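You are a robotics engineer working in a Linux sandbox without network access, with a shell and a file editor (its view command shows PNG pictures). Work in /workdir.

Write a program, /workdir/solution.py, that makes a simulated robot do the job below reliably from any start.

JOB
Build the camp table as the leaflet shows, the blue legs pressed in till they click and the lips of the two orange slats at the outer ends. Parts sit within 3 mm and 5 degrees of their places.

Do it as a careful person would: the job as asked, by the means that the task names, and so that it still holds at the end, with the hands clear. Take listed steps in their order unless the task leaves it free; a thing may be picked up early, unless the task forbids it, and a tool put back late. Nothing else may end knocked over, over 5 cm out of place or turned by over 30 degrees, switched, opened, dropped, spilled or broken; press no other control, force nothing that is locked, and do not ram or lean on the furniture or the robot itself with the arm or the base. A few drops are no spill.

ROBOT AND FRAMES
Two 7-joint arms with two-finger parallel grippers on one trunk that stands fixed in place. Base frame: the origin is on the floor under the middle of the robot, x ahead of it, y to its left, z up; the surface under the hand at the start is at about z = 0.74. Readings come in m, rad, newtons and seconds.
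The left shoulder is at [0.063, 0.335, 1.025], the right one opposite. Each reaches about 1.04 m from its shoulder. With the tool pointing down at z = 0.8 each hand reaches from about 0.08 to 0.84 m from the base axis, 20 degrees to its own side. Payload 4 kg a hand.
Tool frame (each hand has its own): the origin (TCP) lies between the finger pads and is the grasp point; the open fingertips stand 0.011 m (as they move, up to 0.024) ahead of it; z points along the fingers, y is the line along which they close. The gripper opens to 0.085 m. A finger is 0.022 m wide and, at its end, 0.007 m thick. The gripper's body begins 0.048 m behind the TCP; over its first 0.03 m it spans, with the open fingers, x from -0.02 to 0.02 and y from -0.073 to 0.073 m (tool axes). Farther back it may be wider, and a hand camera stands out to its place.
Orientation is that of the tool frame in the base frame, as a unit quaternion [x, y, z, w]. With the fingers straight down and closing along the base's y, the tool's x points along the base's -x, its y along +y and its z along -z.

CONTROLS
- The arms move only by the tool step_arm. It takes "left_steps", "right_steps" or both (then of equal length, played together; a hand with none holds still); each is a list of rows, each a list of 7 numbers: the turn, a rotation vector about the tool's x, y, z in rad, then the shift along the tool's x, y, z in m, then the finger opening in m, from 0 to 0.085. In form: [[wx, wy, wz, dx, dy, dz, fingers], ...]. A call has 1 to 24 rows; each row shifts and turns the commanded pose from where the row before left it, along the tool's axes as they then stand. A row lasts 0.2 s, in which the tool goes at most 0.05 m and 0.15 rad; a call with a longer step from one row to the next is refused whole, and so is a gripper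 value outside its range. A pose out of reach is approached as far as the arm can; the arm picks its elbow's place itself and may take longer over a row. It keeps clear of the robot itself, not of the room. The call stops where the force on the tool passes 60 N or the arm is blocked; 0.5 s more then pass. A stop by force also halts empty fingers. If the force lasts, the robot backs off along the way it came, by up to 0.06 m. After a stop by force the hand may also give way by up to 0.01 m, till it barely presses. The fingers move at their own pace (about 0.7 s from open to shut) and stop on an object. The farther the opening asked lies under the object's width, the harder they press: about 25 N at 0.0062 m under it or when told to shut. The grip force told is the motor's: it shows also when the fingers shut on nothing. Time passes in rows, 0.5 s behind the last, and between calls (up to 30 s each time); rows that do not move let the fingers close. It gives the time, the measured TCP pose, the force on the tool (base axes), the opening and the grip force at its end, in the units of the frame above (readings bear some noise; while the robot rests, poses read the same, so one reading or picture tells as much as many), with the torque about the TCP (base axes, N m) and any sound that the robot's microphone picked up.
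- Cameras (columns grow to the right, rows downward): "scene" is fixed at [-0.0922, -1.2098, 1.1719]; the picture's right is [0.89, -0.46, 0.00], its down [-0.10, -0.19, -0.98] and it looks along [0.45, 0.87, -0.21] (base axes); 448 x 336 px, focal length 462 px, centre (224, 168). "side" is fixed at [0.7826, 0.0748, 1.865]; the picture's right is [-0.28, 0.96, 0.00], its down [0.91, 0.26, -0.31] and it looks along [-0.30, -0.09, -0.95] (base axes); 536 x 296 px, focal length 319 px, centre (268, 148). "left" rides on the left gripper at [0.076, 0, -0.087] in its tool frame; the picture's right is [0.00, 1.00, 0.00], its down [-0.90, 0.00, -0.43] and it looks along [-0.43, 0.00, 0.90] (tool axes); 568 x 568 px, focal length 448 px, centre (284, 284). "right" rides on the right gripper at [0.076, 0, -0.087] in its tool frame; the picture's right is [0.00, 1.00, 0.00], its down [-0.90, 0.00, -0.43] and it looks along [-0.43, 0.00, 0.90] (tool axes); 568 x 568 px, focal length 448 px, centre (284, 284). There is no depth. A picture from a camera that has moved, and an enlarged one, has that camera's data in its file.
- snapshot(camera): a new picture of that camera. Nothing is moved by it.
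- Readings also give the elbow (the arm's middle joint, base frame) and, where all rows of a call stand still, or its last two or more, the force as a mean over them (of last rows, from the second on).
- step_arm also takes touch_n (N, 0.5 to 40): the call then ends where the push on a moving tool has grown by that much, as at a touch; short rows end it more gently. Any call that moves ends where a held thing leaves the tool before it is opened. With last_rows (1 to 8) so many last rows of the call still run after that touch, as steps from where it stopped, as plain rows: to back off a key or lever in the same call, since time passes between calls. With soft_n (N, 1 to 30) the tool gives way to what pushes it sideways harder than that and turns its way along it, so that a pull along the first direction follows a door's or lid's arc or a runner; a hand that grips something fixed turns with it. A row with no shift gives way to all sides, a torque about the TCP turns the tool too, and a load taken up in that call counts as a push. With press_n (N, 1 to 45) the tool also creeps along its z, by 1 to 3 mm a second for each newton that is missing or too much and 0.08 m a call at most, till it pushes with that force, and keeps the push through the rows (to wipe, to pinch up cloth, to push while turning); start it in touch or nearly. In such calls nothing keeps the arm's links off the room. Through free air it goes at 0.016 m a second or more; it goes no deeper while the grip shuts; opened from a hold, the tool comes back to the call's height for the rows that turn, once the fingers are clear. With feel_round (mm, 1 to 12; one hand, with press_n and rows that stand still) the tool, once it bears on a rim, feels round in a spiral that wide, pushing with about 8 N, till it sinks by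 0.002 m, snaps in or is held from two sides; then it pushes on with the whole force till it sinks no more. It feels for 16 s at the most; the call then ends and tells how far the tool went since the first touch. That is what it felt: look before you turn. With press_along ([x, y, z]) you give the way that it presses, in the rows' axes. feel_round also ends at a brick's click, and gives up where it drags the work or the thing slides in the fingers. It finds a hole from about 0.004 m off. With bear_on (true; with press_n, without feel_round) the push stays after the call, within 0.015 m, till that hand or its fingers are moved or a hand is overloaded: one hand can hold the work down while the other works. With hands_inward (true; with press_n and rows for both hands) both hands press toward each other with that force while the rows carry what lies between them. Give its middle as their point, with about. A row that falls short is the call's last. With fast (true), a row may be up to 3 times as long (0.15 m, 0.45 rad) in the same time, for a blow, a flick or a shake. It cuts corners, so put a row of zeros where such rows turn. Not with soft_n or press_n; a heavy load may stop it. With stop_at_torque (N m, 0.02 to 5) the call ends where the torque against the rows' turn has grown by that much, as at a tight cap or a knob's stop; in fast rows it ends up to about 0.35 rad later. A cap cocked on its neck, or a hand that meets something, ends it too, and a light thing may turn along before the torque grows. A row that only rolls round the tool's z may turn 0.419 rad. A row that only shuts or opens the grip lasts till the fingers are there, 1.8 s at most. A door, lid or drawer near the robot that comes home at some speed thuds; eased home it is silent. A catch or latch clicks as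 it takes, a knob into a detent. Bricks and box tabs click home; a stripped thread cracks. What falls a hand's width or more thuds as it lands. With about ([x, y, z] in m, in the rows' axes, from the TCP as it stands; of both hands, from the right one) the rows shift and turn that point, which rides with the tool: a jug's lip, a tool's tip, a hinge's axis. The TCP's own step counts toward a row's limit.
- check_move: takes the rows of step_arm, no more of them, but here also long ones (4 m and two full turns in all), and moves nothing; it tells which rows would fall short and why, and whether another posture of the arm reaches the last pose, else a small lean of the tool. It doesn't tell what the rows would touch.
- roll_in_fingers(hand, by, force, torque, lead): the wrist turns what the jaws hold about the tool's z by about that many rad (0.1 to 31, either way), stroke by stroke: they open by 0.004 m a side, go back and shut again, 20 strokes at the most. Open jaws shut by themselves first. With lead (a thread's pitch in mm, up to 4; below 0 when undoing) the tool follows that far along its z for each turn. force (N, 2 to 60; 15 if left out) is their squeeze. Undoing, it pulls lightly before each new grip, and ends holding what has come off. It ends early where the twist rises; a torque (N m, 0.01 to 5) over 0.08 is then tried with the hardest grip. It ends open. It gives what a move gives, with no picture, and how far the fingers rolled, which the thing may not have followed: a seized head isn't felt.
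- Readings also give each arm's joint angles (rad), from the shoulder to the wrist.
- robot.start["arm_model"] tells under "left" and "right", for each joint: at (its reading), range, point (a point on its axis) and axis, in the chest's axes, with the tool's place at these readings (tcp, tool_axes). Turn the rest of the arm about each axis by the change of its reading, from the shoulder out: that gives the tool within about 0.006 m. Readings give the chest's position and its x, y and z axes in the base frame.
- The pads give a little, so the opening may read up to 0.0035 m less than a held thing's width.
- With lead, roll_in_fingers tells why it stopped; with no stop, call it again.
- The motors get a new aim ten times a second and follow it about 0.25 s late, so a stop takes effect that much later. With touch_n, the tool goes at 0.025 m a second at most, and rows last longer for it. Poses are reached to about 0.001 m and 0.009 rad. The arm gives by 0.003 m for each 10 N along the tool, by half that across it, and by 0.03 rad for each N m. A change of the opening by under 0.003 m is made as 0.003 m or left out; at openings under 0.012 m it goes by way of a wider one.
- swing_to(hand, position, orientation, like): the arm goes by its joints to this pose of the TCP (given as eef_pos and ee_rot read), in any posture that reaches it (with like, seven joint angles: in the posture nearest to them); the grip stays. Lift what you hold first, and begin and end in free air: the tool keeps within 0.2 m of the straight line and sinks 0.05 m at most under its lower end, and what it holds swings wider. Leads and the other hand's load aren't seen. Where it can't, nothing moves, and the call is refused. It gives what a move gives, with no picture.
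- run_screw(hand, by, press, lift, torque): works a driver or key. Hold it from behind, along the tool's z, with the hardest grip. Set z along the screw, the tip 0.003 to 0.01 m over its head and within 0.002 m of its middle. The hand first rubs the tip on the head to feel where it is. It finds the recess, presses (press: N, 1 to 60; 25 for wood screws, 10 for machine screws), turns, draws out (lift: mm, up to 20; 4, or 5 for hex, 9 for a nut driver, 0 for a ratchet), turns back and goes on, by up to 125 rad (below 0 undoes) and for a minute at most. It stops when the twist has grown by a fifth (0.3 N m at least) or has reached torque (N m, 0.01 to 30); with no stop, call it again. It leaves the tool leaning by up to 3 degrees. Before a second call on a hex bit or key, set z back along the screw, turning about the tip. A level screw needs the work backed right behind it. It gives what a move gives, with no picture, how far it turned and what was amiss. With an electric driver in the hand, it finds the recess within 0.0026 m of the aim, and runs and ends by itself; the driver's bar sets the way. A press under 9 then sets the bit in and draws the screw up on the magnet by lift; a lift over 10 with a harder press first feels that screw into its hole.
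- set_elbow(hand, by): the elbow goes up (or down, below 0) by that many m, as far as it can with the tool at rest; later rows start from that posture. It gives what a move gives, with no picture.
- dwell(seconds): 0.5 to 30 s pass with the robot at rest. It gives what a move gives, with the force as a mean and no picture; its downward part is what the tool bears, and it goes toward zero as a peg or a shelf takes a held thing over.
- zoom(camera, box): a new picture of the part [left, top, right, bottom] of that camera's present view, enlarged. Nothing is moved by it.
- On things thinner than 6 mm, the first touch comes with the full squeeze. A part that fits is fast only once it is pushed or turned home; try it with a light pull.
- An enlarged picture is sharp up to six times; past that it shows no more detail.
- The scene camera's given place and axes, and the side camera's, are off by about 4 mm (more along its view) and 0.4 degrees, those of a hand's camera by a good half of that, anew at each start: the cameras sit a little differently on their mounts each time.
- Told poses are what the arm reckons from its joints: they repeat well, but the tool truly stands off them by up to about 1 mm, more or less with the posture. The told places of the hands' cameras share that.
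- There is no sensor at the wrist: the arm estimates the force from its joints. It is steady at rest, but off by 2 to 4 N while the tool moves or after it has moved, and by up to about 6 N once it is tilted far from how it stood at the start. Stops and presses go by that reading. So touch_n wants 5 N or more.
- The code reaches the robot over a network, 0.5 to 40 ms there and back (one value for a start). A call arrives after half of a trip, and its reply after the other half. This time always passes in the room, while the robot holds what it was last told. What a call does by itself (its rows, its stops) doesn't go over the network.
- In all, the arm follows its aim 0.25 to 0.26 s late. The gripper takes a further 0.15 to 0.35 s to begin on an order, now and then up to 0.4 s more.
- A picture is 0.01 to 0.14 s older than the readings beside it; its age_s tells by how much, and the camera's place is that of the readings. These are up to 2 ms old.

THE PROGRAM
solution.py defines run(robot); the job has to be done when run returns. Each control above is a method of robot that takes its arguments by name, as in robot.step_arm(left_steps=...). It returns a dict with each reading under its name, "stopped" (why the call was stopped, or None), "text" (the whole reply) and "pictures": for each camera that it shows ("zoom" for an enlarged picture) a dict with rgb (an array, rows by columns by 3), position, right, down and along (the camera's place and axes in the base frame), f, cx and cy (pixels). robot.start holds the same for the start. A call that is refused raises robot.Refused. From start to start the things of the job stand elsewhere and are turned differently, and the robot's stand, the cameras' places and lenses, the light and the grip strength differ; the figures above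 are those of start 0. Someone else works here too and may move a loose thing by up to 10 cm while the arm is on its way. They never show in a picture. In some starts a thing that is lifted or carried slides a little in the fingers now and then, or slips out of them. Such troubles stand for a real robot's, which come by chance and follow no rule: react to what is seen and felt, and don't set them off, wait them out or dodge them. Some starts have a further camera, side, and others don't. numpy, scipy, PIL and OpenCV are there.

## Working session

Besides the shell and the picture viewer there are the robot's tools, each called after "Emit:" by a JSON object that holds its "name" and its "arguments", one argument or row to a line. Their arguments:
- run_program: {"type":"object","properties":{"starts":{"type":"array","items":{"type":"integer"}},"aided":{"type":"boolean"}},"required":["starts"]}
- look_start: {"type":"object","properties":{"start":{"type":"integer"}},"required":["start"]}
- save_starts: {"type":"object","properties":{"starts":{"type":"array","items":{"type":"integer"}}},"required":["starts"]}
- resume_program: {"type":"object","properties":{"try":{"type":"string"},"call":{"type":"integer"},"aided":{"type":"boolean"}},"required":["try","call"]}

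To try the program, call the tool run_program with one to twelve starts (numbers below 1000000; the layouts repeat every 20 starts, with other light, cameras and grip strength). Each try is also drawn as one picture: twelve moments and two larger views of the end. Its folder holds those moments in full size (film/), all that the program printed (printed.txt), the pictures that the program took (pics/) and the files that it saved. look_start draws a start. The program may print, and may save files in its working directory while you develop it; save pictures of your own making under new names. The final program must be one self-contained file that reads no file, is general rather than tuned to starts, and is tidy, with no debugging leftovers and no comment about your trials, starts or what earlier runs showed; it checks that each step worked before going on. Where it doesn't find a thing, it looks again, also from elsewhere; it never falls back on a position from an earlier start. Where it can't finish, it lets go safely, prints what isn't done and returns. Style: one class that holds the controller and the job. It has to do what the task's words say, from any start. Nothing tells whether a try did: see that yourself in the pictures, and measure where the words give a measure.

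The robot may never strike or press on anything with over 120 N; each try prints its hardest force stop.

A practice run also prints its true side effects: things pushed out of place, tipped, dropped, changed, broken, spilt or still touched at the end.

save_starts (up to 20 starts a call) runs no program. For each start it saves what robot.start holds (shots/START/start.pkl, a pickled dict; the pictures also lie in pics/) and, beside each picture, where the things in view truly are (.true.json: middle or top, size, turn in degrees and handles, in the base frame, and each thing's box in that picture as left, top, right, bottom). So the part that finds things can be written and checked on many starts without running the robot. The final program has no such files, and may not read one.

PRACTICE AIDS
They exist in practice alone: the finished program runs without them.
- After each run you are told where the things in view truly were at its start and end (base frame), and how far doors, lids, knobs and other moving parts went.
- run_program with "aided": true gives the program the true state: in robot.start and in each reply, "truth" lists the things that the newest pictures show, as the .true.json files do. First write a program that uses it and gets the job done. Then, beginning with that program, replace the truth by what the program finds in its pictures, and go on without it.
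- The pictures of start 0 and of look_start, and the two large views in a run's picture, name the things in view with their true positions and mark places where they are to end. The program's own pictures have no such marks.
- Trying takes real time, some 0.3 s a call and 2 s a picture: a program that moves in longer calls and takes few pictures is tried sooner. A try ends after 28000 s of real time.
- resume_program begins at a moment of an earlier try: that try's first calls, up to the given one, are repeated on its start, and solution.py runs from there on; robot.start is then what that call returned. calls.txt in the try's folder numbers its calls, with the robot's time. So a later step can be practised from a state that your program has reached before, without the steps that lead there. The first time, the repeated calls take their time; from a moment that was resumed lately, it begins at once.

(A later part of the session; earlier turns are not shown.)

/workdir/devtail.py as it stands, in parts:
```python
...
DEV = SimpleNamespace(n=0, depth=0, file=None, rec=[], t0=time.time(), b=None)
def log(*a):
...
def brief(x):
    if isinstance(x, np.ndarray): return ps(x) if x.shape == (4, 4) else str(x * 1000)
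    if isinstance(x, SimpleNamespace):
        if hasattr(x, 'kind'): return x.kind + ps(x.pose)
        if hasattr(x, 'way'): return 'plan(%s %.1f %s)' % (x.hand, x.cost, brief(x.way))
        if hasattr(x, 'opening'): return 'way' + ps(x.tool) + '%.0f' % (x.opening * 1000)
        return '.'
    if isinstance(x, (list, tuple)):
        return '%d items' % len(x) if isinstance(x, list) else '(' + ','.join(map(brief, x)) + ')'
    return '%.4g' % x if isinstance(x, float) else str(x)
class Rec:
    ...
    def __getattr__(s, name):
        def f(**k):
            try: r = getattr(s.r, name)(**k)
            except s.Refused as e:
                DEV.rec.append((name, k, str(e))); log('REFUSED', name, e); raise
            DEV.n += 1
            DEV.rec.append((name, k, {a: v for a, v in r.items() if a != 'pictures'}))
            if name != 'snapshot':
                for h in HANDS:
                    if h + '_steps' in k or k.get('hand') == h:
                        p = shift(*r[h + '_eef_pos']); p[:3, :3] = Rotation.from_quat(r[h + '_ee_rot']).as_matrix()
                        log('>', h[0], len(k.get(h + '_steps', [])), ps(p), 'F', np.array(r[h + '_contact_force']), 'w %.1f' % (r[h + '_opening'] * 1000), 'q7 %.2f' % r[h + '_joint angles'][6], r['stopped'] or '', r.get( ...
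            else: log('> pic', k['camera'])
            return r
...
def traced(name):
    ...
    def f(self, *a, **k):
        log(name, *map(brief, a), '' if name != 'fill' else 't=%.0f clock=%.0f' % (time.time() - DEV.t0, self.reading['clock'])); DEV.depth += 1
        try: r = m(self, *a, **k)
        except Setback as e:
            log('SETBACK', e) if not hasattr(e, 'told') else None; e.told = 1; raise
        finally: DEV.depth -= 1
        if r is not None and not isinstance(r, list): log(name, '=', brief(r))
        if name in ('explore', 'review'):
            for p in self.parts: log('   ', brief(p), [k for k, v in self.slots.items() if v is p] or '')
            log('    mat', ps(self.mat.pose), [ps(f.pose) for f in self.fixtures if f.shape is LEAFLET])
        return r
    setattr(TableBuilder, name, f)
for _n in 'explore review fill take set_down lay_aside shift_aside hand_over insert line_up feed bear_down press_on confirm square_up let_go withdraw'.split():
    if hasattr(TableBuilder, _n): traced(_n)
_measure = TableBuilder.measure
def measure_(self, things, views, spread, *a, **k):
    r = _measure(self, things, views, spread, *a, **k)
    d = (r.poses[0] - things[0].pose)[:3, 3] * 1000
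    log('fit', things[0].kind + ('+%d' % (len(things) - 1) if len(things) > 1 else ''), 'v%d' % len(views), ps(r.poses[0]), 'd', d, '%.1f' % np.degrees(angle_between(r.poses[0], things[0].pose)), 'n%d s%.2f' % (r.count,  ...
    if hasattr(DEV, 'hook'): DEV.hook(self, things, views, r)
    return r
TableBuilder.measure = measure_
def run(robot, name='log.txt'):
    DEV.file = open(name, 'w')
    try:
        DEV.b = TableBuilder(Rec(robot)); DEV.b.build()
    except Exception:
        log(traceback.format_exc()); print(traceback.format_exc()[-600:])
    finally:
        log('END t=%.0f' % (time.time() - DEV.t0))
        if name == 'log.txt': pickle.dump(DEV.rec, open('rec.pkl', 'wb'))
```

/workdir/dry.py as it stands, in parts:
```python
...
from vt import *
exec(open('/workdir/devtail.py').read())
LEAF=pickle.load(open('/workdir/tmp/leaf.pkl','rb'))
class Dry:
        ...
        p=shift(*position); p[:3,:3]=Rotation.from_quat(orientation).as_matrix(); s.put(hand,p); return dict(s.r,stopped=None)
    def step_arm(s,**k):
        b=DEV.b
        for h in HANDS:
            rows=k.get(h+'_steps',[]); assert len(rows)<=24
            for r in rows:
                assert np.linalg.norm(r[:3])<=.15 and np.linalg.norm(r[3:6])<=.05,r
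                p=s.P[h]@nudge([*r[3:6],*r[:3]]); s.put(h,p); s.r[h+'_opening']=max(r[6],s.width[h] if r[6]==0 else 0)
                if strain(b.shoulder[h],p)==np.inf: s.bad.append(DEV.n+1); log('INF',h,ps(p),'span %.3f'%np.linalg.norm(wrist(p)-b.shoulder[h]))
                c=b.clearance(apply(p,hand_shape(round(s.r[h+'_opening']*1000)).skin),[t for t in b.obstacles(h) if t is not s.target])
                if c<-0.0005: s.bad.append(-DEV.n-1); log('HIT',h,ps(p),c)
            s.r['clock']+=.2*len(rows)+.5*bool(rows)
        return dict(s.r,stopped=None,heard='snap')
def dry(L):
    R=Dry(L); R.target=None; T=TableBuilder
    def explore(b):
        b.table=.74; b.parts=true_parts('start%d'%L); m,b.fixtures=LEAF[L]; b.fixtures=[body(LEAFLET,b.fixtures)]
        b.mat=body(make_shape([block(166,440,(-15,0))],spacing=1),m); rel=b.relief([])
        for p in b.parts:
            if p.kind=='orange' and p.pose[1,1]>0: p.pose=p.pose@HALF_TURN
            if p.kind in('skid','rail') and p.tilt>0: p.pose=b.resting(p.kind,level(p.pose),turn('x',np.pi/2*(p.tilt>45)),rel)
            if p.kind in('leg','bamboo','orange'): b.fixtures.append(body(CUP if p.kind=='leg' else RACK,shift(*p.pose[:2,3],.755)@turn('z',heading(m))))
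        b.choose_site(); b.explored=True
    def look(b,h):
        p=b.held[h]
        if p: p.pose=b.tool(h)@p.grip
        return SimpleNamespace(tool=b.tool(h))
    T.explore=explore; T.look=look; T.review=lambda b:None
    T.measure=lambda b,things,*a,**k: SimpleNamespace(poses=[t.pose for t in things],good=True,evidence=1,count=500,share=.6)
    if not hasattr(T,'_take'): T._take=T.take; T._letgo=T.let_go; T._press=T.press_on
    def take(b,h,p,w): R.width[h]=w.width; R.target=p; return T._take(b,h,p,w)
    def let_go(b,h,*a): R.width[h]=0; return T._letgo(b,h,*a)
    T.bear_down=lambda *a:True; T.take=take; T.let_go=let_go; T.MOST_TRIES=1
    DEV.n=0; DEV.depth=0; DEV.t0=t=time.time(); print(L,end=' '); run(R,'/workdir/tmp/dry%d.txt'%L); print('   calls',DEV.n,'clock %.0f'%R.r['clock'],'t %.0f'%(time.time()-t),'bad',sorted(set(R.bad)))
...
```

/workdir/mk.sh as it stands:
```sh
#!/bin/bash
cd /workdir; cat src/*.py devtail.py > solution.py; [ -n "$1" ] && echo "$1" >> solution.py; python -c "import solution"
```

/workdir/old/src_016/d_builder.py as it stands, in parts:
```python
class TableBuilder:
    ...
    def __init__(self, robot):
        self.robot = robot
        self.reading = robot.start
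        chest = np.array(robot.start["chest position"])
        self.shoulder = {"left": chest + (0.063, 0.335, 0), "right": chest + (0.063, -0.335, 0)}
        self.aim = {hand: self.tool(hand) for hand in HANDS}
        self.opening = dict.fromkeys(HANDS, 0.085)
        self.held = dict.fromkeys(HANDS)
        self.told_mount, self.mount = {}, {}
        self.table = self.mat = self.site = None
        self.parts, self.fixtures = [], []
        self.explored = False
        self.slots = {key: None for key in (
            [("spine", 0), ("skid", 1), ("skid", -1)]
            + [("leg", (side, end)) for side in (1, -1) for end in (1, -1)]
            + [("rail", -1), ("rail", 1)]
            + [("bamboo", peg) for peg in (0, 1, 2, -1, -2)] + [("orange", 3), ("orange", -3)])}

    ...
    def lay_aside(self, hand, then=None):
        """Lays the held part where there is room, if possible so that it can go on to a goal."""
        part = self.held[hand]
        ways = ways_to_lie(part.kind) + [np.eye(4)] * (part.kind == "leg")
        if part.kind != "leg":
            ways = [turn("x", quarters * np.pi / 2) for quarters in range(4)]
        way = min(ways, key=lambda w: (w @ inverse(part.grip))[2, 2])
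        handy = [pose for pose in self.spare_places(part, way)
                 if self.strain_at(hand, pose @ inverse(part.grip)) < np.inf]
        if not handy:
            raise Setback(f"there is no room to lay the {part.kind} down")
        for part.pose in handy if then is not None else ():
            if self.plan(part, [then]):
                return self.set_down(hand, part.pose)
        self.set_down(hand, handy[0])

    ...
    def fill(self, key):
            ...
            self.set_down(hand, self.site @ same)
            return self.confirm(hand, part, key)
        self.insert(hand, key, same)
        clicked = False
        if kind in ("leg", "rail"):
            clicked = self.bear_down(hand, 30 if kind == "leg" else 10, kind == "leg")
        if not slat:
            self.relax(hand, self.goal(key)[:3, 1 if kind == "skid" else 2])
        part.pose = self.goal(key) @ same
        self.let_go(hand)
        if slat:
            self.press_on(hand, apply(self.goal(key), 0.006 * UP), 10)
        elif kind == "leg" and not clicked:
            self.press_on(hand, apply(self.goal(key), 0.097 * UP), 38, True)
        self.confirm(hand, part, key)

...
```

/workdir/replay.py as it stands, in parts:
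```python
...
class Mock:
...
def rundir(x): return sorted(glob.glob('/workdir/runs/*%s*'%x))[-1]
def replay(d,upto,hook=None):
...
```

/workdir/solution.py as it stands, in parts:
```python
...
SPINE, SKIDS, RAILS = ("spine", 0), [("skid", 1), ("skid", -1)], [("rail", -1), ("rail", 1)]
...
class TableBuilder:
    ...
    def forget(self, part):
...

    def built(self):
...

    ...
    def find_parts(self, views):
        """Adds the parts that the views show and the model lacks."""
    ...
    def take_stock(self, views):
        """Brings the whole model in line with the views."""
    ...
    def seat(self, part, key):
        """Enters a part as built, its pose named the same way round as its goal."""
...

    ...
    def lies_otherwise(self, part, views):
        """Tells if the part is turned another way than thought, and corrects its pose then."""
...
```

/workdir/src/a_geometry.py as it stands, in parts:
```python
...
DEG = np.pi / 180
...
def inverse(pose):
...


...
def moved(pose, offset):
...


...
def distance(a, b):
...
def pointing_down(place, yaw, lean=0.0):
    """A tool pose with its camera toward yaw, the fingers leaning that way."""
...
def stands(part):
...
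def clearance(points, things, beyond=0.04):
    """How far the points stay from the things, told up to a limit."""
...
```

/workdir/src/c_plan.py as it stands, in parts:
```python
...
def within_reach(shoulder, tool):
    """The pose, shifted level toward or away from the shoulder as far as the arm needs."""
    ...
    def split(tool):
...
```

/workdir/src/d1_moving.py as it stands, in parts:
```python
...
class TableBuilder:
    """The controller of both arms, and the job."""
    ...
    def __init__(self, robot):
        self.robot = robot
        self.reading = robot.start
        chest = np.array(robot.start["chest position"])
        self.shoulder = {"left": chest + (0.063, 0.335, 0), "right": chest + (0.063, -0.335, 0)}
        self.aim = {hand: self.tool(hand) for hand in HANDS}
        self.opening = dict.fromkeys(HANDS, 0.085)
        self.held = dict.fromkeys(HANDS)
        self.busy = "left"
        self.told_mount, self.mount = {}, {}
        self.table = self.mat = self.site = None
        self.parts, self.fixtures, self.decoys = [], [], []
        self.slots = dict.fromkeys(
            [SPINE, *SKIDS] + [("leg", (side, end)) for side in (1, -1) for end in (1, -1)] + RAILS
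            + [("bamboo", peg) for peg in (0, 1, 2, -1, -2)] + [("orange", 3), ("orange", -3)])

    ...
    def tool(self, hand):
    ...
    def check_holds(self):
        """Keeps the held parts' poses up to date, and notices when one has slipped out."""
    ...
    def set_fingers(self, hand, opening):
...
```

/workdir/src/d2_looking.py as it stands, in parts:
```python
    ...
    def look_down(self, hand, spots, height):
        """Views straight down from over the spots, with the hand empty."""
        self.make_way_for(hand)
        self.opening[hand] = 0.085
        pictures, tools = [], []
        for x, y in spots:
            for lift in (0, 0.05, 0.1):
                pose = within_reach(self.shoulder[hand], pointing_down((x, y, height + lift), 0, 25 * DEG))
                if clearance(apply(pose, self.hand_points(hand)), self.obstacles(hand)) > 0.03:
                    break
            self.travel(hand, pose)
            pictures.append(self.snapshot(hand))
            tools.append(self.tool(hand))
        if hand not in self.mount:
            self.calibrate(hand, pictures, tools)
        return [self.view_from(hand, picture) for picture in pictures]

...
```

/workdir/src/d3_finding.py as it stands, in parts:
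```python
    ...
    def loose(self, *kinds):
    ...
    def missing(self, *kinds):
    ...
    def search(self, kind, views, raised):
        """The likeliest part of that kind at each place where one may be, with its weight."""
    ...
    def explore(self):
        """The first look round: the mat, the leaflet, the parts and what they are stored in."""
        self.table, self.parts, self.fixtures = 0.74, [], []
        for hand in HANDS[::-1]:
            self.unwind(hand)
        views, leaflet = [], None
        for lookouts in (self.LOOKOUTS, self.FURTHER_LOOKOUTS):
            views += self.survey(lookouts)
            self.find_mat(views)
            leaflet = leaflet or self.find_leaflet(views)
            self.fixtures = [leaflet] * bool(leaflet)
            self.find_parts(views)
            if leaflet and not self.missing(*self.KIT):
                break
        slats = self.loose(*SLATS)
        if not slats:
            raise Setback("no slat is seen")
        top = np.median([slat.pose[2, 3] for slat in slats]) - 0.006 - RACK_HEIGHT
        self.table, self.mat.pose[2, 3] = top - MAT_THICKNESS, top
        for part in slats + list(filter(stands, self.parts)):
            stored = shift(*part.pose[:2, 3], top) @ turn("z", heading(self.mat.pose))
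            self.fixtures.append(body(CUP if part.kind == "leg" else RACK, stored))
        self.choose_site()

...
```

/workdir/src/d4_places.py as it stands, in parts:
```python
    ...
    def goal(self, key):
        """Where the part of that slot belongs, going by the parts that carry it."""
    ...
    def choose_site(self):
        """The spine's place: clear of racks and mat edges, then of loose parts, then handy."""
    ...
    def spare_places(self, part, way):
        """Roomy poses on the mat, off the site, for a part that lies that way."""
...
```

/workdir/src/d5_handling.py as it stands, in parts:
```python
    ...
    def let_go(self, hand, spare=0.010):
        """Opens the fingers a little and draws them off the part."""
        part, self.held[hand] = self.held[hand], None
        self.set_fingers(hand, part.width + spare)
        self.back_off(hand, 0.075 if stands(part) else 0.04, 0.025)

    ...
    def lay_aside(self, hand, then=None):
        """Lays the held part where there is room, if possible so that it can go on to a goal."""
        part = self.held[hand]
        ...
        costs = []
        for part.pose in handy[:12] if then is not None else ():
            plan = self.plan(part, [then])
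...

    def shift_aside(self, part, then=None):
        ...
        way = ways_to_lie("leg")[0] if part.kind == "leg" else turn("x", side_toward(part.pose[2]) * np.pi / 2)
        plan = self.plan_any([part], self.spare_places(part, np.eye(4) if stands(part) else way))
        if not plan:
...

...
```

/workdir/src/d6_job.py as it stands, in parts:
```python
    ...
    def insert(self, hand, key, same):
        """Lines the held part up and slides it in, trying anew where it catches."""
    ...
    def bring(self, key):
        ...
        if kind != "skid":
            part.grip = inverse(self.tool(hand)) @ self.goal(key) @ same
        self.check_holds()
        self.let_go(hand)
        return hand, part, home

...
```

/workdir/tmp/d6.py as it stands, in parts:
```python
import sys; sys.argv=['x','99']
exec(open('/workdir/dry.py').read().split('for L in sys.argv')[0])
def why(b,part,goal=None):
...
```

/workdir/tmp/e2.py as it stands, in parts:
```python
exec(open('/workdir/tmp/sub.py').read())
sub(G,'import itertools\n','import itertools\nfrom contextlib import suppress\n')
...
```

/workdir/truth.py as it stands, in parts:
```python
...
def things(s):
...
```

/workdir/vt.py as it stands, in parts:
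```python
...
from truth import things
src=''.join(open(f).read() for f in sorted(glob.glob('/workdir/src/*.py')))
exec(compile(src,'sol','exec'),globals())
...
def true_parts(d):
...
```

```bash
cd /workdir && cat > tmp/sub.py <<'EOF'
import glob
def sub(f,a,b,n=1):
    fs=[x for x in sorted(glob.glob('/workdir/src/*.py')) if a in open(x).read()]
    assert len(fs)==1,(fs,a[:80]); f=fs[0]
    s=open(f).read(); assert n==0 or s.count(a)==1,('many',a[:80]); open(f,'w').write(s.replace(a,b))
def R(a,b,n=1): sub(None,a,b,n)
def D(name,new):
    """replace a whole def"""
    import re
    hits=[]
    for f in sorted(glob.glob('/workdir/src/*.py')):
        s=open(f).read(); m=re.search(r'^( *)def %s\('%name,s,re.M)
        if m and len(m.group(1))<=4: hits.append((f,s,m))
    assert len(hits)==1,(name,len(hits)); f,s,m=hits[0]; ind=len(m.group(1))
    e=re.search(r'\n+(?= {0,%d}[^\s)\]])'%ind,s[m.end():]); end=m.end()+e.start() if e else len(s.rstrip('\n'))
    new=new.strip('\n')
    open(f,'w').write(s[:m.start()]+new+s[end:] if new else s[:m.start()]+s[end:].lstrip('\n'))
V=B=G=C=None
EOF
cat > tmp/e3.py <<'EOF'
exec(open('/workdir/tmp/sub.py').read())
R('''            part.grip = inverse(self.tool(hand)) @ self.goal(key) @ same
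        self.check_holds()
''','''            part.pose = self.goal(key) @ same
''')
R('''pointing_down((x, y, height + lift), 0, 25 * DEG))''','''pointing_down((max(x, 0.36), y, height + lift), 0, 25 * DEG))''')
R('''        self.set_fingers(hand, part.width + spare)''','''        self.set_fingers(hand, max(part.width, self.reading[hand + "_opening"]) + spare)''')
R('handy[:12] if','handy if')
R('self.spare_places(part, np.eye(4) if stands(part) else way))','self.spare_places(part, way))')
R('''        self.table = self.mat = self.site = None
''','''        self.table, self.mat, self.site = 0.74, None, None
''')
R('self.table, self.parts, self.fixtures = 0.74, [], []','self.parts, self.fixtures = [], []')
import re
s=open('/workdir/devtail.py').read()
s=s.replace("'explore review fill take set_down lay_aside shift_aside hand_over insert line_up feed bear_down press_on confirm square_up let_go withdraw'","'explore review fill take set_down lay_aside shift_aside hand_over insert line_up feed bear_down press_home confirm square_up let_go withdraw inspect take_stock find_parts check_built check_loose finish_started regrasp'")
s=s.replace("if name != 'snapshot':\n","if name == 'set_elbow': log('elbow', k['hand'], np.array(r[k['hand'] + '_elbow']) * 1000)\n            if 'out of reach' in r.get('text', ''): log('SHORT', r['text'].split('arm can:')[1].split('\\n')[0][:100])\n            if name != 'snapshot':\n")
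s=s.replace("r['stopped'] or ''","(r['stopped'] or '')[8:70]")
s=s.replace("""            for p in self.parts: log('   ', brief(p), [k for k, v in self.slots.items() if v is p] or '')
""","""            log('   ', ' '.join(brief(p) for p in self.loose(*self.KIT)), 'missing', [k for k in self.KIT if self.missing(k)])
""")
s=s.replace("def measure_(self, things, views, spread, *a, **k):\n    r = _measure(self, things, views, spread, *a, **k)","def measure_(self, things, views, *a, **k):\n    r = _measure(self, things, views, *a, **k)")
s=s.replace("log('fit', things[0].kind","log('fit' if not DEV.quiet else 'sfit', things[0].kind").replace("b=None)","b=None, quiet=0)")
s=s.replace("def run(robot, name='log.txt'):","""_weigh = TableBuilder.weigh
def weigh_(self, *a):
    DEV.quiet = 1; w = _weigh(self, *a); DEV.quiet = 0
    if w: log('weight %.0f' % w, brief(a[0]))
    return w
TableBuilder.weigh = weigh_
def run(robot, name='log.txt'):""")
s=s.replace("""        log(traceback.format_exc()); print""","""        log(traceback.format_exc().replace('\\n', '\\n%d ' % DEV.n)); print""")
open('/workdir/devtail.py','w').write(s)
s=open('/workdir/dry.py').read()
s=s.replace("    def step_arm(s,**k):","    def dwell(s,seconds): s.r['clock']+=seconds; return dict(s.r,stopped=None,text='')\n    def step_arm(s,**k):")
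s=s.replace("heard='snap')","heard='snap',text='')").replace("c=b.clearance(","c=clearance(")
s=s.replace("T.explore=explore; T.look=look; T.review=lambda b:None","T.explore=explore; T.look=look; T.review=lambda b,**k:None; T.raise_elbow=lambda *a:None; T.snapshot=lambda *a:None; T.calibrate=lambda *a:None; T.view_from=lambda *a:None; T.turn_right_side_up=lambda *a:None")
s=s.replace("; T._press=T.press_on","").replace("T.MOST_TRIES=1","T.PATIENCE=0").replace("b.choose_site(); b.explored=True","b.choose_site()")
s=s.replace("def look(b,h):\n","def look(b,h):\n        R.dwell(.5)\n")
s=s.replace("def take(b,h,p,w): R.width[h]=w.width; R.target=p;","def take(b,h,p,w): R.width[h]=w.width; R.target=p;")
s=s.replace("s.r[h+'_opening']=max(r[6],s.width[h] if r[6]==0 else 0)","s.r[h+'_opening']=max(r[6],s.width[h] if r[6]==0 else 0)")
open('/workdir/dry.py','w').write(s)
EOF
python tmp/e3.py && ./mk.sh && timeout 550 python -u dry.py 0 2 8 18 2>&1 | tail -30
```

```text
  File "sol", line 1742, in regrasp
  File "<string>", line 46, in f
  File "<string>", line 16, in brief
AttributeError: 'types.SimpleNamespace' object has no attribute 'hand'

   calls 50 clock 85 t 30 bad [1, 6]
8 Traceback (most recent call last):
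  File "<string>", line 76, in run
  File "sol", line 2018, in build
  File "sol", line 2010, in succeeds
  File "sol", line 2018, in <lambda>
  File "sol", line 1989, in work
  File "<string>", line 47, in f
  File "sol", line 1961, in fill
  File "sol", line 1860, in bring
TypeError: dry.<locals>.<lambda>() got an unexpected keyword argument 'until_click'

   calls 78 clock 115 t 11 bad []
18 Traceback (most recent call last):
  File "<string>", line 76, in run
  File "sol", line 2018, in build
  File "sol", line 2010, in succeeds
  File "sol", line 2018, in <lambda>
  File "sol", line 1989, in work
  File "<string>", line 47, in f
  File "sol", line 1961, in fill
  File "sol", line 1860, in bring
TypeError: dry.<locals>.<lambda>() got an unexpected keyword argument 'until_click'

   calls 80 clock 124 t 11 bad [1, 2, 4, 6]
```

```bash
cd /workdir && sed -i 's/T.bear_down=lambda \*a:True/T.bear_down=lambda *a,**k:True/' dry.py && sed -i "s/if hasattr(x, 'way'): return 'plan(%s %.1f %s)' % (x.hand,/if hasattr(x, 'way'): return 'plan(%s %.1f %s)' % (getattr(x, 'hand', 'over'),/" devtail.py && ./mk.sh && (timeout 550 python -u dry.py 0 2 > tmp/o1.txt 2>&1 & timeout 550 python -u dry.py 8 18 > tmp/o2.txt 2>&1; wait; cat tmp/o1.txt tmp/o2.txt | tail -30); wc -l src/*.py | tail -1
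```

```text
0 the table is built
   calls 357 clock 501 t 70 bad [-149, 126]
2 the table is built
   calls 367 clock 519 t 85 bad [-161, 1, 6]
8 the table is built
   calls 357 clock 499 t 86 bad [-149, 126]
18 the table is built
   calls 362 clock 513 t 62 bad [-151, 1, 2, 4, 6]
 2030 total
```

```bash
cd /workdir && grep -E -B6 'HIT|INF' tmp/dry0.txt | cut -c1-150 | grep -v fit | head -50; grep -E 'INF' tmp/dry2.txt | head -5
```

```text
 123    > r 7 [333.0 -400.0 823.5|180.0 0.0 -0.0] F [0. 0. 0.] w 34.0 q7 -2.67  snap
 124    > r 1 [333.0 -400.0 823.5|180.0 0.0 -0.0] F [0. 0. 0.] w 14.0 q7 -2.67  snap
 124   take = True
 125   > r 3 [333.0 -400.0 853.5|180.0 0.0 -0.0] F [0. 0. 0.] w 14.0 q7 -2.67  snap
 125   insert right (leg,(-1,-1)) [0.0 0.0 0.0|0.0 0.0 -60.0] 
 125    line_up right (leg,(-1,-1)) [0.0 0.0 0.0|0.0 0.0 -60.0] [ 0.  0. 26.] 
 125     INF right [280.9 -333.9 857.4|180.0 0.0 7.5] span 0.260
--
 143    > r 1 [419.6 -135.0 814.2|180.0 -0.0 -0.2] F [0. 0. 0.] w 0.0 q7 -2.67  snap
 144    > r 4 [419.6 -135.0 784.2|180.0 -0.0 -0.2] F [0. 0. 0.] w 0.0 q7 -2.67  snap
 145    > l 11 [420.4 135.0 834.2|180.0 -0.0 -0.2] F [0. 0. 0.] w 0.0 q7 2.51  snap
 146    > l 1 [420.4 135.0 814.2|180.0 -0.0 -0.2] F [0. 0. 0.] w 0.0 q7 2.51  snap
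 147    > l 1 [420.4 135.0 814.2|180.0 -0.0 -0.2] F [0. 0. 0.] w 0.0 q7 2.51  snap
 148    > l 4 [420.4 135.0 784.2|180.0 -0.0 -0.2] F [0. 0. 0.] w 0.0 q7 2.51  snap
 148    HIT left [420.4 126.4 784.2|180.0 -0.0 -0.2] -0.0008363636363623445
 148    HIT left [420.4 125.5 784.2|180.0 -0.0 -0.2] -0.001699999999998661
 148    HIT right [419.6 -126.4 784.2|180.0 -0.0 -0.2] -0.0008363636363609289
 148    HIT right [419.6 -125.5 784.2|180.0 -0.0 -0.2] -0.001699999999997051
   0   INF left [463.9 -5.7 1040.5|-180.0 0.0 131.5] span 0.618
   0   INF left [467.4 -22.7 1037.2|180.0 0.0 138.8] span 0.628
   0   INF left [471.0 -39.7 1033.9|-180.0 0.0 146.1] span 0.639
   5    INF right [418.0 -581.9 940.6|-180.0 0.1 139.2] span 0.487
   5    INF right [418.9 -596.7 932.2|-180.0 0.1 146.6] span 0.491
```

```bash
cd /workdir && cat > tmp/e4.py <<'EOF'
exec(open('/workdir/tmp/sub.py').read())
R('''        for height, back in itertools.product(np.arange(min(start[2, 3], goal[2, 3], 1.12), 1.13, 0.02), (0, 0.08)):
            vias = [within_reach(shoulder, moved(pose, (-back, 0, max(0, height - pose[2, 3]))))
                    for pose in (start, goal)]
''','''        heights = np.arange(min(start[2, 3], goal[2, 3], 1.12), 1.13, 0.02)
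        for height, back in itertools.product(heights, (0, 0.08)):
            vias = [within_reach(shoulder, moved(pose, (-np.clip(x - 0.6, 0, back), 0, max(0, height - z))))
                    for pose in (start, goal) for x, _, z in [pose[:3, 3]]]
''')
EOF
python tmp/e4.py && ./mk.sh 'TableBuilder.PATIENCE = 3'
```

```text
(no output)
```

Emit:
{"name": "run_program", "arguments": {
  "starts": [69,70,71,72,73]
}}

```text
start 69: the program ran to its end; ended at 50 s after 34 calls; force stops 0; side effects: none; picture: runs/017_start69/film.png
truly, at the start (base frame, m): table spine middle [0.309, 0.044, 0.767], turned 119.0 degrees; black table skid middle [0.605, 0.378, 0.752], turned -178.0 degrees; pegged table rail middle [0.5, 0.046, 0.77], turned -92.0 degrees; black table skid middle [0.585, -0.344, 0.752], turned -179.0 degrees; pegged table rail middle [0.55, 0.045, 0.77], turned -92.0 degrees; bamboo slat middle [0.377, 0.455, 0.769], turned -92.0 degrees; bamboo slat middle [0.375, 0.387, 0.769], turned -92.0 degrees; bamboo slat middle [0.373, 0.319, 0.769], turned -92.0 degrees; bamboo slat middle [0.36, -0.131, 0.769], turned -92.0 degrees; bamboo slat middle [0.358, -0.199, 0.769], turned -92.0 degrees; orange edge slat middle [0.371, 0.251, 0.773], turned -92.0 degrees; orange edge slat middle [0.357, -0.267, 0.773], turned -92.0 degrees; blue table leg middle [0.269, -0.338, 0.813], turned -92.0 degrees; blue table leg middle [0.324, -0.339, 0.813], turned -92.0 degrees; blue table leg middle [0.379, -0.341, 0.813], turned -92.0 degrees; blue table leg middle [0.434, -0.342, 0.813], turned -92.0 degrees
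truly, at the end (base frame, m): table spine middle [0.309, 0.044, 0.767], turned 119.0 degrees; black table skid middle [0.605, 0.378, 0.752], turned -178.0 degrees; pegged table rail middle [0.5, 0.046, 0.77], turned -92.0 degrees; black table skid middle [0.585, -0.344, 0.752], turned -179.0 degrees; pegged table rail middle [0.55, 0.045, 0.77], turned -92.0 degrees; bamboo slat middle [0.377, 0.455, 0.769], turned -92.0 degrees; bamboo slat middle [0.375, 0.387, 0.769], turned -92.0 degrees; bamboo slat middle [0.373, 0.319, 0.769], turned -92.0 degrees; bamboo slat middle [0.36, -0.131, 0.769], turned -92.0 degrees; bamboo slat middle [0.358, -0.199, 0.769], turned -92.0 degrees; orange edge slat middle [0.371, 0.251, 0.773], turned -92.0 degrees; orange edge slat middle [0.357, -0.267, 0.773], turned -92.0 degrees; blue table leg middle [0.269, -0.338, 0.813], turned -92.0 degrees; blue table leg middle [0.324, -0.339, 0.813], turned -92.0 degrees; blue table leg middle [0.379, -0.341, 0.813], turned -92.0 degrees; blue table leg middle [0.434, -0.342, 0.813], turned -92.0 degrees
~^^^^^^^^^^^^^^^
  File "solution.py", line 1344, in explore
    self.find_mat(views)
    ~~~~~~~~~~~~~^^^^^^^
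  File "solution.py", line 1212, in find_mat
    chart = make_chart(views, self.AREA, top)
  File "solution.py", line 588, in make_chart
    weight = sample(packed(uncovered(view, blockers)), pixels) * inside(view, pixels)
                    ~~~~~~^^^^^^^^^^^^^^^^^^^^^^^^^^^
  File "solution.py", line 382, in packed
    return np.round(np.atleast_3d(image) * 256).astype(np.int16)
                    ~~~~~~~~~~~~~~~~~~~~~^~~~~
OverflowError: Python integer 256 out of bounds for uint8

start 70: the program ran to its end; ended at 49 s after 34 calls; force stops 0; side effects: none; picture: runs/017_start70/film.png
truly, at the start (base frame, m): table spine middle [0.501, -0.009, 0.767], turned 56.0 degrees; black table skid middle [0.827, 0.322, 0.761], turned -85.0 degrees; pegged table rail middle [0.688, -0.027, 0.77], turned -92.0 degrees; black table skid middle [0.793, -0.378, 0.752], turned -177.0 degrees; pegged table rail middle [0.738, -0.028, 0.77], turned -92.0 degrees; bamboo slat middle [0.564, 0.381, 0.769], turned -92.0 degrees; bamboo slat middle [0.562, 0.314, 0.769], turned -92.0 degrees; bamboo slat middle [0.56, 0.246, 0.769], turned -92.0 degrees; bamboo slat middle [0.548, -0.204, 0.769], turned -92.0 degrees; bamboo slat middle [0.546, -0.272, 0.769], turned -92.0 degrees; orange edge slat middle [0.558, 0.178, 0.773], turned -92.0 degrees; orange edge slat middle [0.544, -0.34, 0.773], turned -92.0 degrees; blue table leg middle [0.457, -0.411, 0.813], turned -92.0 degrees; blue table leg middle [0.512, -0.412, 0.813], turned -92.0 degrees; blue table leg middle [0.567, -0.414, 0.813], turned -92.0 degrees; blue table leg middle [0.622, -0.415, 0.813], turned -92.0 degrees
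truly, at the end (base frame, m): table spine middle [0.501, -0.009, 0.767], turned 56.0 degrees; black table skid middle [0.827, 0.322, 0.761], turned -85.0 degrees; pegged table rail middle [0.688, -0.027, 0.77], turned -92.0 degrees; black table skid middle [0.793, -0.378, 0.752], turned -177.0 degrees; pegged table rail middle [0.738, -0.028, 0.77], turned -92.0 degrees; bamboo slat middle [0.564, 0.381, 0.769], turned -92.0 degrees; bamboo slat middle [0.562, 0.314, 0.769], turned -92.0 degrees; bamboo slat middle [0.56, 0.246, 0.769], turned -92.0 degrees; bamboo slat middle [0.548, -0.204, 0.769], turned -92.0 degrees; bamboo slat middle [0.546, -0.272, 0.769], turned -92.0 degrees; orange edge slat middle [0.558, 0.178, 0.773], turned -92.0 degrees; orange edge slat middle [0.544, -0.34, 0.773], turned -92.0 degrees; blue table leg middle [0.457, -0.411, 0.813], turned -92.0 degrees; blue table leg middle [0.512, -0.412, 0.813], turned -92.0 degrees; blue table leg middle [0.567, -0.414, 0.813], turned -92.0 degrees; blue table leg middle [0.622, -0.415, 0.813], turned -92.0 degrees
~^^^^^^^^^^^^^^^
  File "solution.py", line 1344, in explore
    self.find_mat(views)
    ~~~~~~~~~~~~~^^^^^^^
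  File "solution.py", line 1212, in find_mat
    chart = make_chart(views, self.AREA, top)
  File "solution.py", line 588, in make_chart
    weight = sample(packed(uncovered(view, blockers)), pixels) * inside(view, pixels)
                    ~~~~~~^^^^^^^^^^^^^^^^^^^^^^^^^^^
  File "solution.py", line 382, in packed
    return np.round(np.atleast_3d(image) * 256).astype(np.int16)
                    ~~~~~~~~~~~~~~~~~~~~~^~~~~
OverflowError: Python integer 256 out of bounds for uint8

start 71: the program ran to its end; ended at 53 s after 34 calls; force stops 0; side effects: none; picture: runs/017_start71/film.png
truly, at the start (base frame, m): table spine middle [0.547, 0.037, 0.767], turned 148.0 degrees; black table skid middle [0.824, 0.388, 0.762], turned -110.0 degrees; pegged table rail middle [0.713, 0.055, 0.77], turned -90.0 degrees; black table skid middle [0.803, -0.303, 0.764], turned 129.0 degrees; pegged table rail middle [0.763, 0.055, 0.77], turned -90.0 degrees; bamboo slat middle [0.579, 0.46, 0.769], turned -90.0 degrees; bamboo slat middle [0.579, 0.392, 0.769], turned -90.0 degrees; bamboo slat middle [0.579, 0.324, 0.769], turned -90.0 degrees; bamboo slat middle [0.578, -0.126, 0.769], turned -90.0 degrees; bamboo slat middle [0.578, -0.194, 0.769], turned -90.0 degrees; orange edge slat middle [0.578, 0.256, 0.773], turned -90.0 degrees; orange edge slat middle [0.578, -0.262, 0.773], turned -90.0 degrees; blue table leg middle [0.493, -0.335, 0.813], turned -90.0 degrees; blue table leg middle [0.548, -0.335, 0.813], turned -90.0 degrees; blue table leg middle [0.603, -0.335, 0.813], turned -90.0 degrees; blue table leg middle [0.658, -0.335, 0.813], turned -90.0 degrees
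truly, at the end (base frame, m): table spine middle [0.547, 0.037, 0.767], turned 148.0 degrees; black table skid middle [0.824, 0.388, 0.762], turned -110.0 degrees; pegged table rail middle [0.713, 0.055, 0.77], turned -90.0 degrees; black table skid middle [0.803, -0.303, 0.764], turned 129.0 degrees; pegged table rail middle [0.763, 0.055, 0.77], turned -90.0 degrees; bamboo slat middle [0.579, 0.46, 0.769], turned -90.0 degrees; bamboo slat middle [0.579, 0.392, 0.769], turned -90.0 degrees; bamboo slat middle [0.579, 0.324, 0.769], turned -90.0 degrees; bamboo slat middle [0.578, -0.126, 0.769], turned -90.0 degrees; bamboo slat middle [0.578, -0.194, 0.769], turned -90.0 degrees; orange edge slat middle [0.578, 0.256, 0.773], turned -90.0 degrees; orange edge slat middle [0.578, -0.262, 0.773], turned -90.0 degrees; blue table leg middle [0.493, -0.335, 0.813], turned -90.0 degrees; blue table leg middle [0.548, -0.335, 0.813], turned -90.0 degrees; blue table leg middle [0.603, -0.335, 0.813], turned -90.0 degrees; blue table leg middle [0.658, -0.335, 0.813], turned -90.0 degrees
~^^^^^^^^^^^^^^^
  File "solution.py", line 1344, in explore
    self.find_mat(views)
    ~~~~~~~~~~~~~^^^^^^^
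  File "solution.py", line 1212, in find_mat
    chart = make_chart(views, self.AREA, top)
  File "solution.py", line 588, in make_chart
    weight = sample(packed(uncovered(view, blockers)), pixels) * inside(view, pixels)
                    ~~~~~~^^^^^^^^^^^^^^^^^^^^^^^^^^^
  File "solution.py", line 382, in packed
    return np.round(np.atleast_3d(image) * 256).astype(np.int16)
                    ~~~~~~~~~~~~~~~~~~~~~^~~~~
OverflowError: Python integer 256 out of bounds for uint8

start 72: the program ran to its end; ended at 48 s after 34 calls; force stops 0; side effects: none; picture: runs/017_start72/film.png
truly, at the start (base frame, m): table spine middle [0.411, -0.127, 0.767], turned 178.0 degrees; black table skid middle [0.632, 0.306, 0.767], turned -169.0 degrees; pegged table rail middle [0.601, -0.059, 0.77], turned -92.0 degrees; black table skid middle [0.652, -0.413, 0.767], turned -58.0 degrees; pegged table rail middle [0.651, -0.061, 0.77], turned -92.0 degrees; bamboo slat middle [0.479, 0.35, 0.769], turned -92.0 degrees; bamboo slat middle [0.477, 0.282, 0.769], turned -92.0 degrees; bamboo slat middle [0.475, 0.214, 0.769], turned -92.0 degrees; bamboo slat middle [0.46, -0.236, 0.769], turned -92.0 degrees; bamboo slat middle [0.458, -0.304, 0.769], turned -92.0 degrees; orange edge slat middle [0.473, 0.146, 0.773], turned -92.0 degrees; orange edge slat middle [0.456, -0.372, 0.773], turned -92.0 degrees; blue table leg middle [0.369, -0.442, 0.813], turned -92.0 degrees; blue table leg middle [0.424, -0.444, 0.813], turned -92.0 degrees; blue table leg middle [0.479, -0.445, 0.813], turned -92.0 degrees; blue table leg middle [0.534, -0.447, 0.813], turned -92.0 degrees
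truly, at the end (base frame, m): table spine middle [0.411, -0.127, 0.767], turned 178.0 degrees; black table skid middle [0.632, 0.306, 0.767], turned -169.0 degrees; pegged table rail middle [0.601, -0.059, 0.77], turned -92.0 degrees; black table skid middle [0.652, -0.413, 0.767], turned -58.0 degrees; pegged table rail middle [0.651, -0.061, 0.77], turned -92.0 degrees; bamboo slat middle [0.479, 0.35, 0.769], turned -92.0 degrees; bamboo slat middle [0.477, 0.282, 0.769], turned -92.0 degrees; bamboo slat middle [0.475, 0.214, 0.769], turned -92.0 degrees; bamboo slat middle [0.46, -0.236, 0.769], turned -92.0 degrees; bamboo slat middle [0.458, -0.304, 0.769], turned -92.0 degrees; orange edge slat middle [0.473, 0.146, 0.773], turned -92.0 degrees; orange edge slat middle [0.456, -0.372, 0.773], turned -92.0 degrees; blue table leg middle [0.369, -0.442, 0.813], turned -92.0 degrees; blue table leg middle [0.424, -0.444, 0.813], turned -92.0 degrees; blue table leg middle [0.479, -0.445, 0.813], turned -92.0 degrees; blue table leg middle [0.534, -0.447, 0.813], turned -92.0 degrees
~^^^^^^^^^^^^^^^
  File "solution.py", line 1344, in explore
    self.find_mat(views)
    ~~~~~~~~~~~~~^^^^^^^
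  File "solution.py", line 1212, in find_mat
    chart = make_chart(views, self.AREA, top)
  File "solution.py", line 588, in make_chart
    weight = sample(packed(uncovered(view, blockers)), pixels) * inside(view, pixels)
                    ~~~~~~^^^^^^^^^^^^^^^^^^^^^^^^^^^
  File "solution.py", line 382, in packed
    return np.round(np.atleast_3d(image) * 256).astype(np.int16)
                    ~~~~~~~~~~~~~~~~~~~~~^~~~~
OverflowError: Python integer 256 out of bounds for uint8

start 73: the program ran to its end; ended at 52 s after 34 calls; force stops 0; side effects: none; picture: runs/017_start73/film.png
truly, at the start (base frame, m): table spine middle [0.551, 0.105, 0.767], turned -108.0 degrees; black table skid middle [0.786, 0.41, 0.76], turned 54.0 degrees; pegged table rail middle [0.653, 0.09, 0.77], turned -90.0 degrees; black table skid middle [0.778, -0.208, 0.76], turned 130.0 degrees; pegged table rail middle [0.703, 0.09, 0.77], turned -90.0 degrees; bamboo slat middle [0.518, 0.495, 0.769], turned -90.0 degrees; bamboo slat middle [0.518, 0.427, 0.769], turned -90.0 degrees; bamboo slat middle [0.518, 0.359, 0.769], turned -90.0 degrees; bamboo slat middle [0.518, -0.091, 0.769], turned -90.0 degrees; bamboo slat middle [0.518, -0.159, 0.769], turned -90.0 degrees; orange edge slat middle [0.518, 0.291, 0.773], turned -90.0 degrees; orange edge slat middle [0.518, -0.227, 0.773], turned -90.0 degrees; blue table leg middle [0.433, -0.3, 0.813], turned -90.0 degrees; blue table leg middle [0.488, -0.3, 0.813], turned -90.0 degrees; blue table leg middle [0.543, -0.3, 0.813], turned -90.0 degrees; blue table leg middle [0.598, -0.3, 0.813], turned -90.0 degrees
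truly, at the end (base frame, m): table spine middle [0.551, 0.105, 0.767], turned -108.0 degrees; black table skid middle [0.786, 0.41, 0.76], turned 54.0 degrees; pegged table rail middle [0.653, 0.09, 0.77], turned -90.0 degrees; black table skid middle [0.778, -0.208, 0.76], turned 130.0 degrees; pegged table rail middle [0.703, 0.09, 0.77], turned -90.0 degrees; bamboo slat middle [0.518, 0.495, 0.769], turned -90.0 degrees; bamboo slat middle [0.518, 0.427, 0.769], turned -90.0 degrees; bamboo slat middle [0.518, 0.359, 0.769], turned -90.0 degrees; bamboo slat middle [0.518, -0.091, 0.769], turned -90.0 degrees; bamboo slat middle [0.518, -0.159, 0.769], turned -90.0 degrees; orange edge slat middle [0.518, 0.291, 0.773], turned -90.0 degrees; orange edge slat middle [0.518, -0.227, 0.773], turned -90.0 degrees; blue table leg middle [0.433, -0.3, 0.813], turned -90.0 degrees; blue table leg middle [0.488, -0.3, 0.813], turned -90.0 degrees; blue table leg middle [0.543, -0.3, 0.813], turned -90.0 degrees; blue table leg middle [0.598, -0.3, 0.813], turned -90.0 degrees
~^^^^^^^^^^^^^^^
  File "solution.py", line 1344, in explore
    self.find_mat(views)
    ~~~~~~~~~~~~~^^^^^^^
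  File "solution.py", line 1212, in find_mat
    chart = make_chart(views, self.AREA, top)
  File "solution.py", line 588, in make_chart
    weight = sample(packed(uncovered(view, blockers)), pixels) * inside(view, pixels)
                    ~~~~~~^^^^^^^^^^^^^^^^^^^^^^^^^^^
  File "solution.py", line 382, in packed
    return np.round(np.atleast_3d(image) * 256).astype(np.int16)
                    ~~~~~~~~~~~~~~~~~~~~~^~~~~
OverflowError: Python integer 256 out of bounds for uint8
```

```bash
cd /workdir && cat > tmp/e5.py <<'EOF'
exec(open('/workdir/tmp/sub.py').read())
R('return np.round(np.atleast_3d(image) * 256).astype(np.int16)','return np.round(np.atleast_3d(image) * np.float32(256)).astype(np.int16)')
EOF
python tmp/e5.py && cat > tmp/ex.py <<'EOF'
import sys; sys.path.insert(0,"/workdir")
from replay import *
import resource
for r in sys.argv[1:]:
    t=time.time(); DEV.n=0; DEV.depth=0
    m=Mock(rundir(r),999); DEV.file=open('/workdir/tmp/replay_%s.txt'%r,'w'); b=TableBuilder(Rec(m))
    try: b.explore()
    except Done: print('wanted more views')
    T=true_parts('x_start'+r.split('start')[1]); out=[]
    for p in T:
        c=[q for q in b.parts if q.kind==p.kind]
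        q=min(c,key=lambda q:distance(q.pose,p.pose)) if c else None
        out.append(p.kind[:2]+('%.1f/%.1f'%(np.hypot(*(q.pose-p.pose)[:2,3])*1000,(q.pose-p.pose)[2,3]*1000) if q else ' MISSING'))
    print(r,'t%.0f'%(time.time()-t),'MB',resource.getrusage(0).ru_maxrss//1000,' '.join(out),[round(p.pose[2,2],2) for p in b.parts if p.kind=='skid'],flush=True)
EOF
(python tmp/ex.py 017_start69 017_start70 017_start71 > tmp/o1.txt 2>&1 & python tmp/ex.py 017_start72 017_start73 > tmp/o2.txt 2>&1; wait; cat tmp/o1.txt tmp/o2.txt | tail -30); grep -E "elbow|SHORT" runs/017*/log.txt | head
```

```text
017_start69 t50 MB 374 ba0.3/0.3 ba0.4/-0.4 ba0.1/0.2 ba0.1/0.1 ba0.2/0.2 sk0.4/0.1 sk0.9/0.5 le0.6/0.8 le0.3/1.3 le0.2/1.0 le0.6/1.2 or0.4/1.1 or0.2/0.2 ra1.0/-0.5 ra0.6/-0.5 sp1.1/-3.1 [np.float64(1.0), np.float64(1.0)]
017_start70 t44 MB 384 ba0.5/0.7 ba0.7/0.5 ba0.9/0.4 ba0.9/0.1 ba1.2/-0.3 sk0.2/0.4 sk1.2/-1.9 le0.0/1.1 le0.3/1.0 le0.7/1.1 le0.5/1.3 or0.4/1.1 or0.6/1.0 ra0.7/0.4 ra1.0/0.4 sp0.7/0.3 [np.float64(1.0), np.float64(0.99)]
017_start71 t24 MB 384 ba0.5/1.1 ba0.4/1.0 ba1.0/0.4 ba1.0/0.3 ba0.9/0.1 sk0.3/0.8 sk0.1/-0.7 le1.3/1.4 le0.8/1.8 le0.7/1.8 le1.2/1.1 or0.6/1.8 or0.1/1.1 ra0.3/0.6 ra0.2/0.6 sp0.1/1.3 [np.float64(0.98), np.float64(0.99)]
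017_start72 t51 MB 378 ba0.7/-0.3 ba0.7/-0.1 ba1.3/0.5 ba1.1/0.6 ba1.1/0.1 sk0.6/0.8 sk1.2/0.4 le0.6/0.7 le0.7/0.8 le0.9/0.8 le0.3/0.3 or0.4/0.2 or1.3/1.1 ra0.4/0.5 ra0.7/0.6 sp0.7/0.9 [np.float64(1.0), np.float64(1.0)]
017_start73 t48 MB 378 ba0.6/-0.1 ba0.6/-0.0 ba0.5/0.1 ba0.5/0.0 ba0.7/-0.2 sk0.6/0.6 sk0.3/-3.1 le0.5/1.4 le0.6/1.4 le0.8/1.3 le1.4/0.9 or0.6/0.8 or0.5/0.9 ra0.4/-0.0 ra0.2/-0.1 sp0.8/0.4 [np.float64(1.0), np.float64(0.99)]
```

```bash
cd /workdir && cat > tmp/sm.py <<'EOF'
import sys; sys.path.insert(0,"/workdir")
from replay import *
m=Mock(rundir('017_start72'),999); DEV.file=open('/workdir/tmp/replay.txt','w'); b=TableBuilder(Rec(m))
V=[]; o=TableBuilder.survey
def sv(s,l): v=o(s,l); V.extend(v); return v
TableBuilder.survey=sv
b.explore()
for k in b.KIT:
    p=b.loose(k)[0]; b.forget(p); t=time.time(); b.find_parts(V); q=b.parts[-1]; print(k,q.kind,'%.1f'%(distance(p.pose,q.pose)*1000),'t%.0f'%(time.time()-t),b.lies_otherwise(q,V),flush=True)
t=time.time(); b.seat(b.loose('spine')[0],SPINE); b.take_stock(V); print(len(b.parts),b.built(),time.time()-t)
EOF
python tmp/sm.py 2>&1 | tail -20 | cut -c1-200; python -m pyflakes solution.py 2>&1 | head
```

```text
orange orange 0.0 t26 False
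bamboo bamboo 0.0 t9 False
leg leg 0.2 t4 False
rail rail 0.0 t16 False
spine spine 0.0 t7 False
skid skid 0.7 t6 False
16 [] 7.467651128768921
python3.13: No module named pyflakes
```

```bash
cd /workdir && ./mk.sh 'TableBuilder.PATIENCE = 3'
```

```text
(no output)
```

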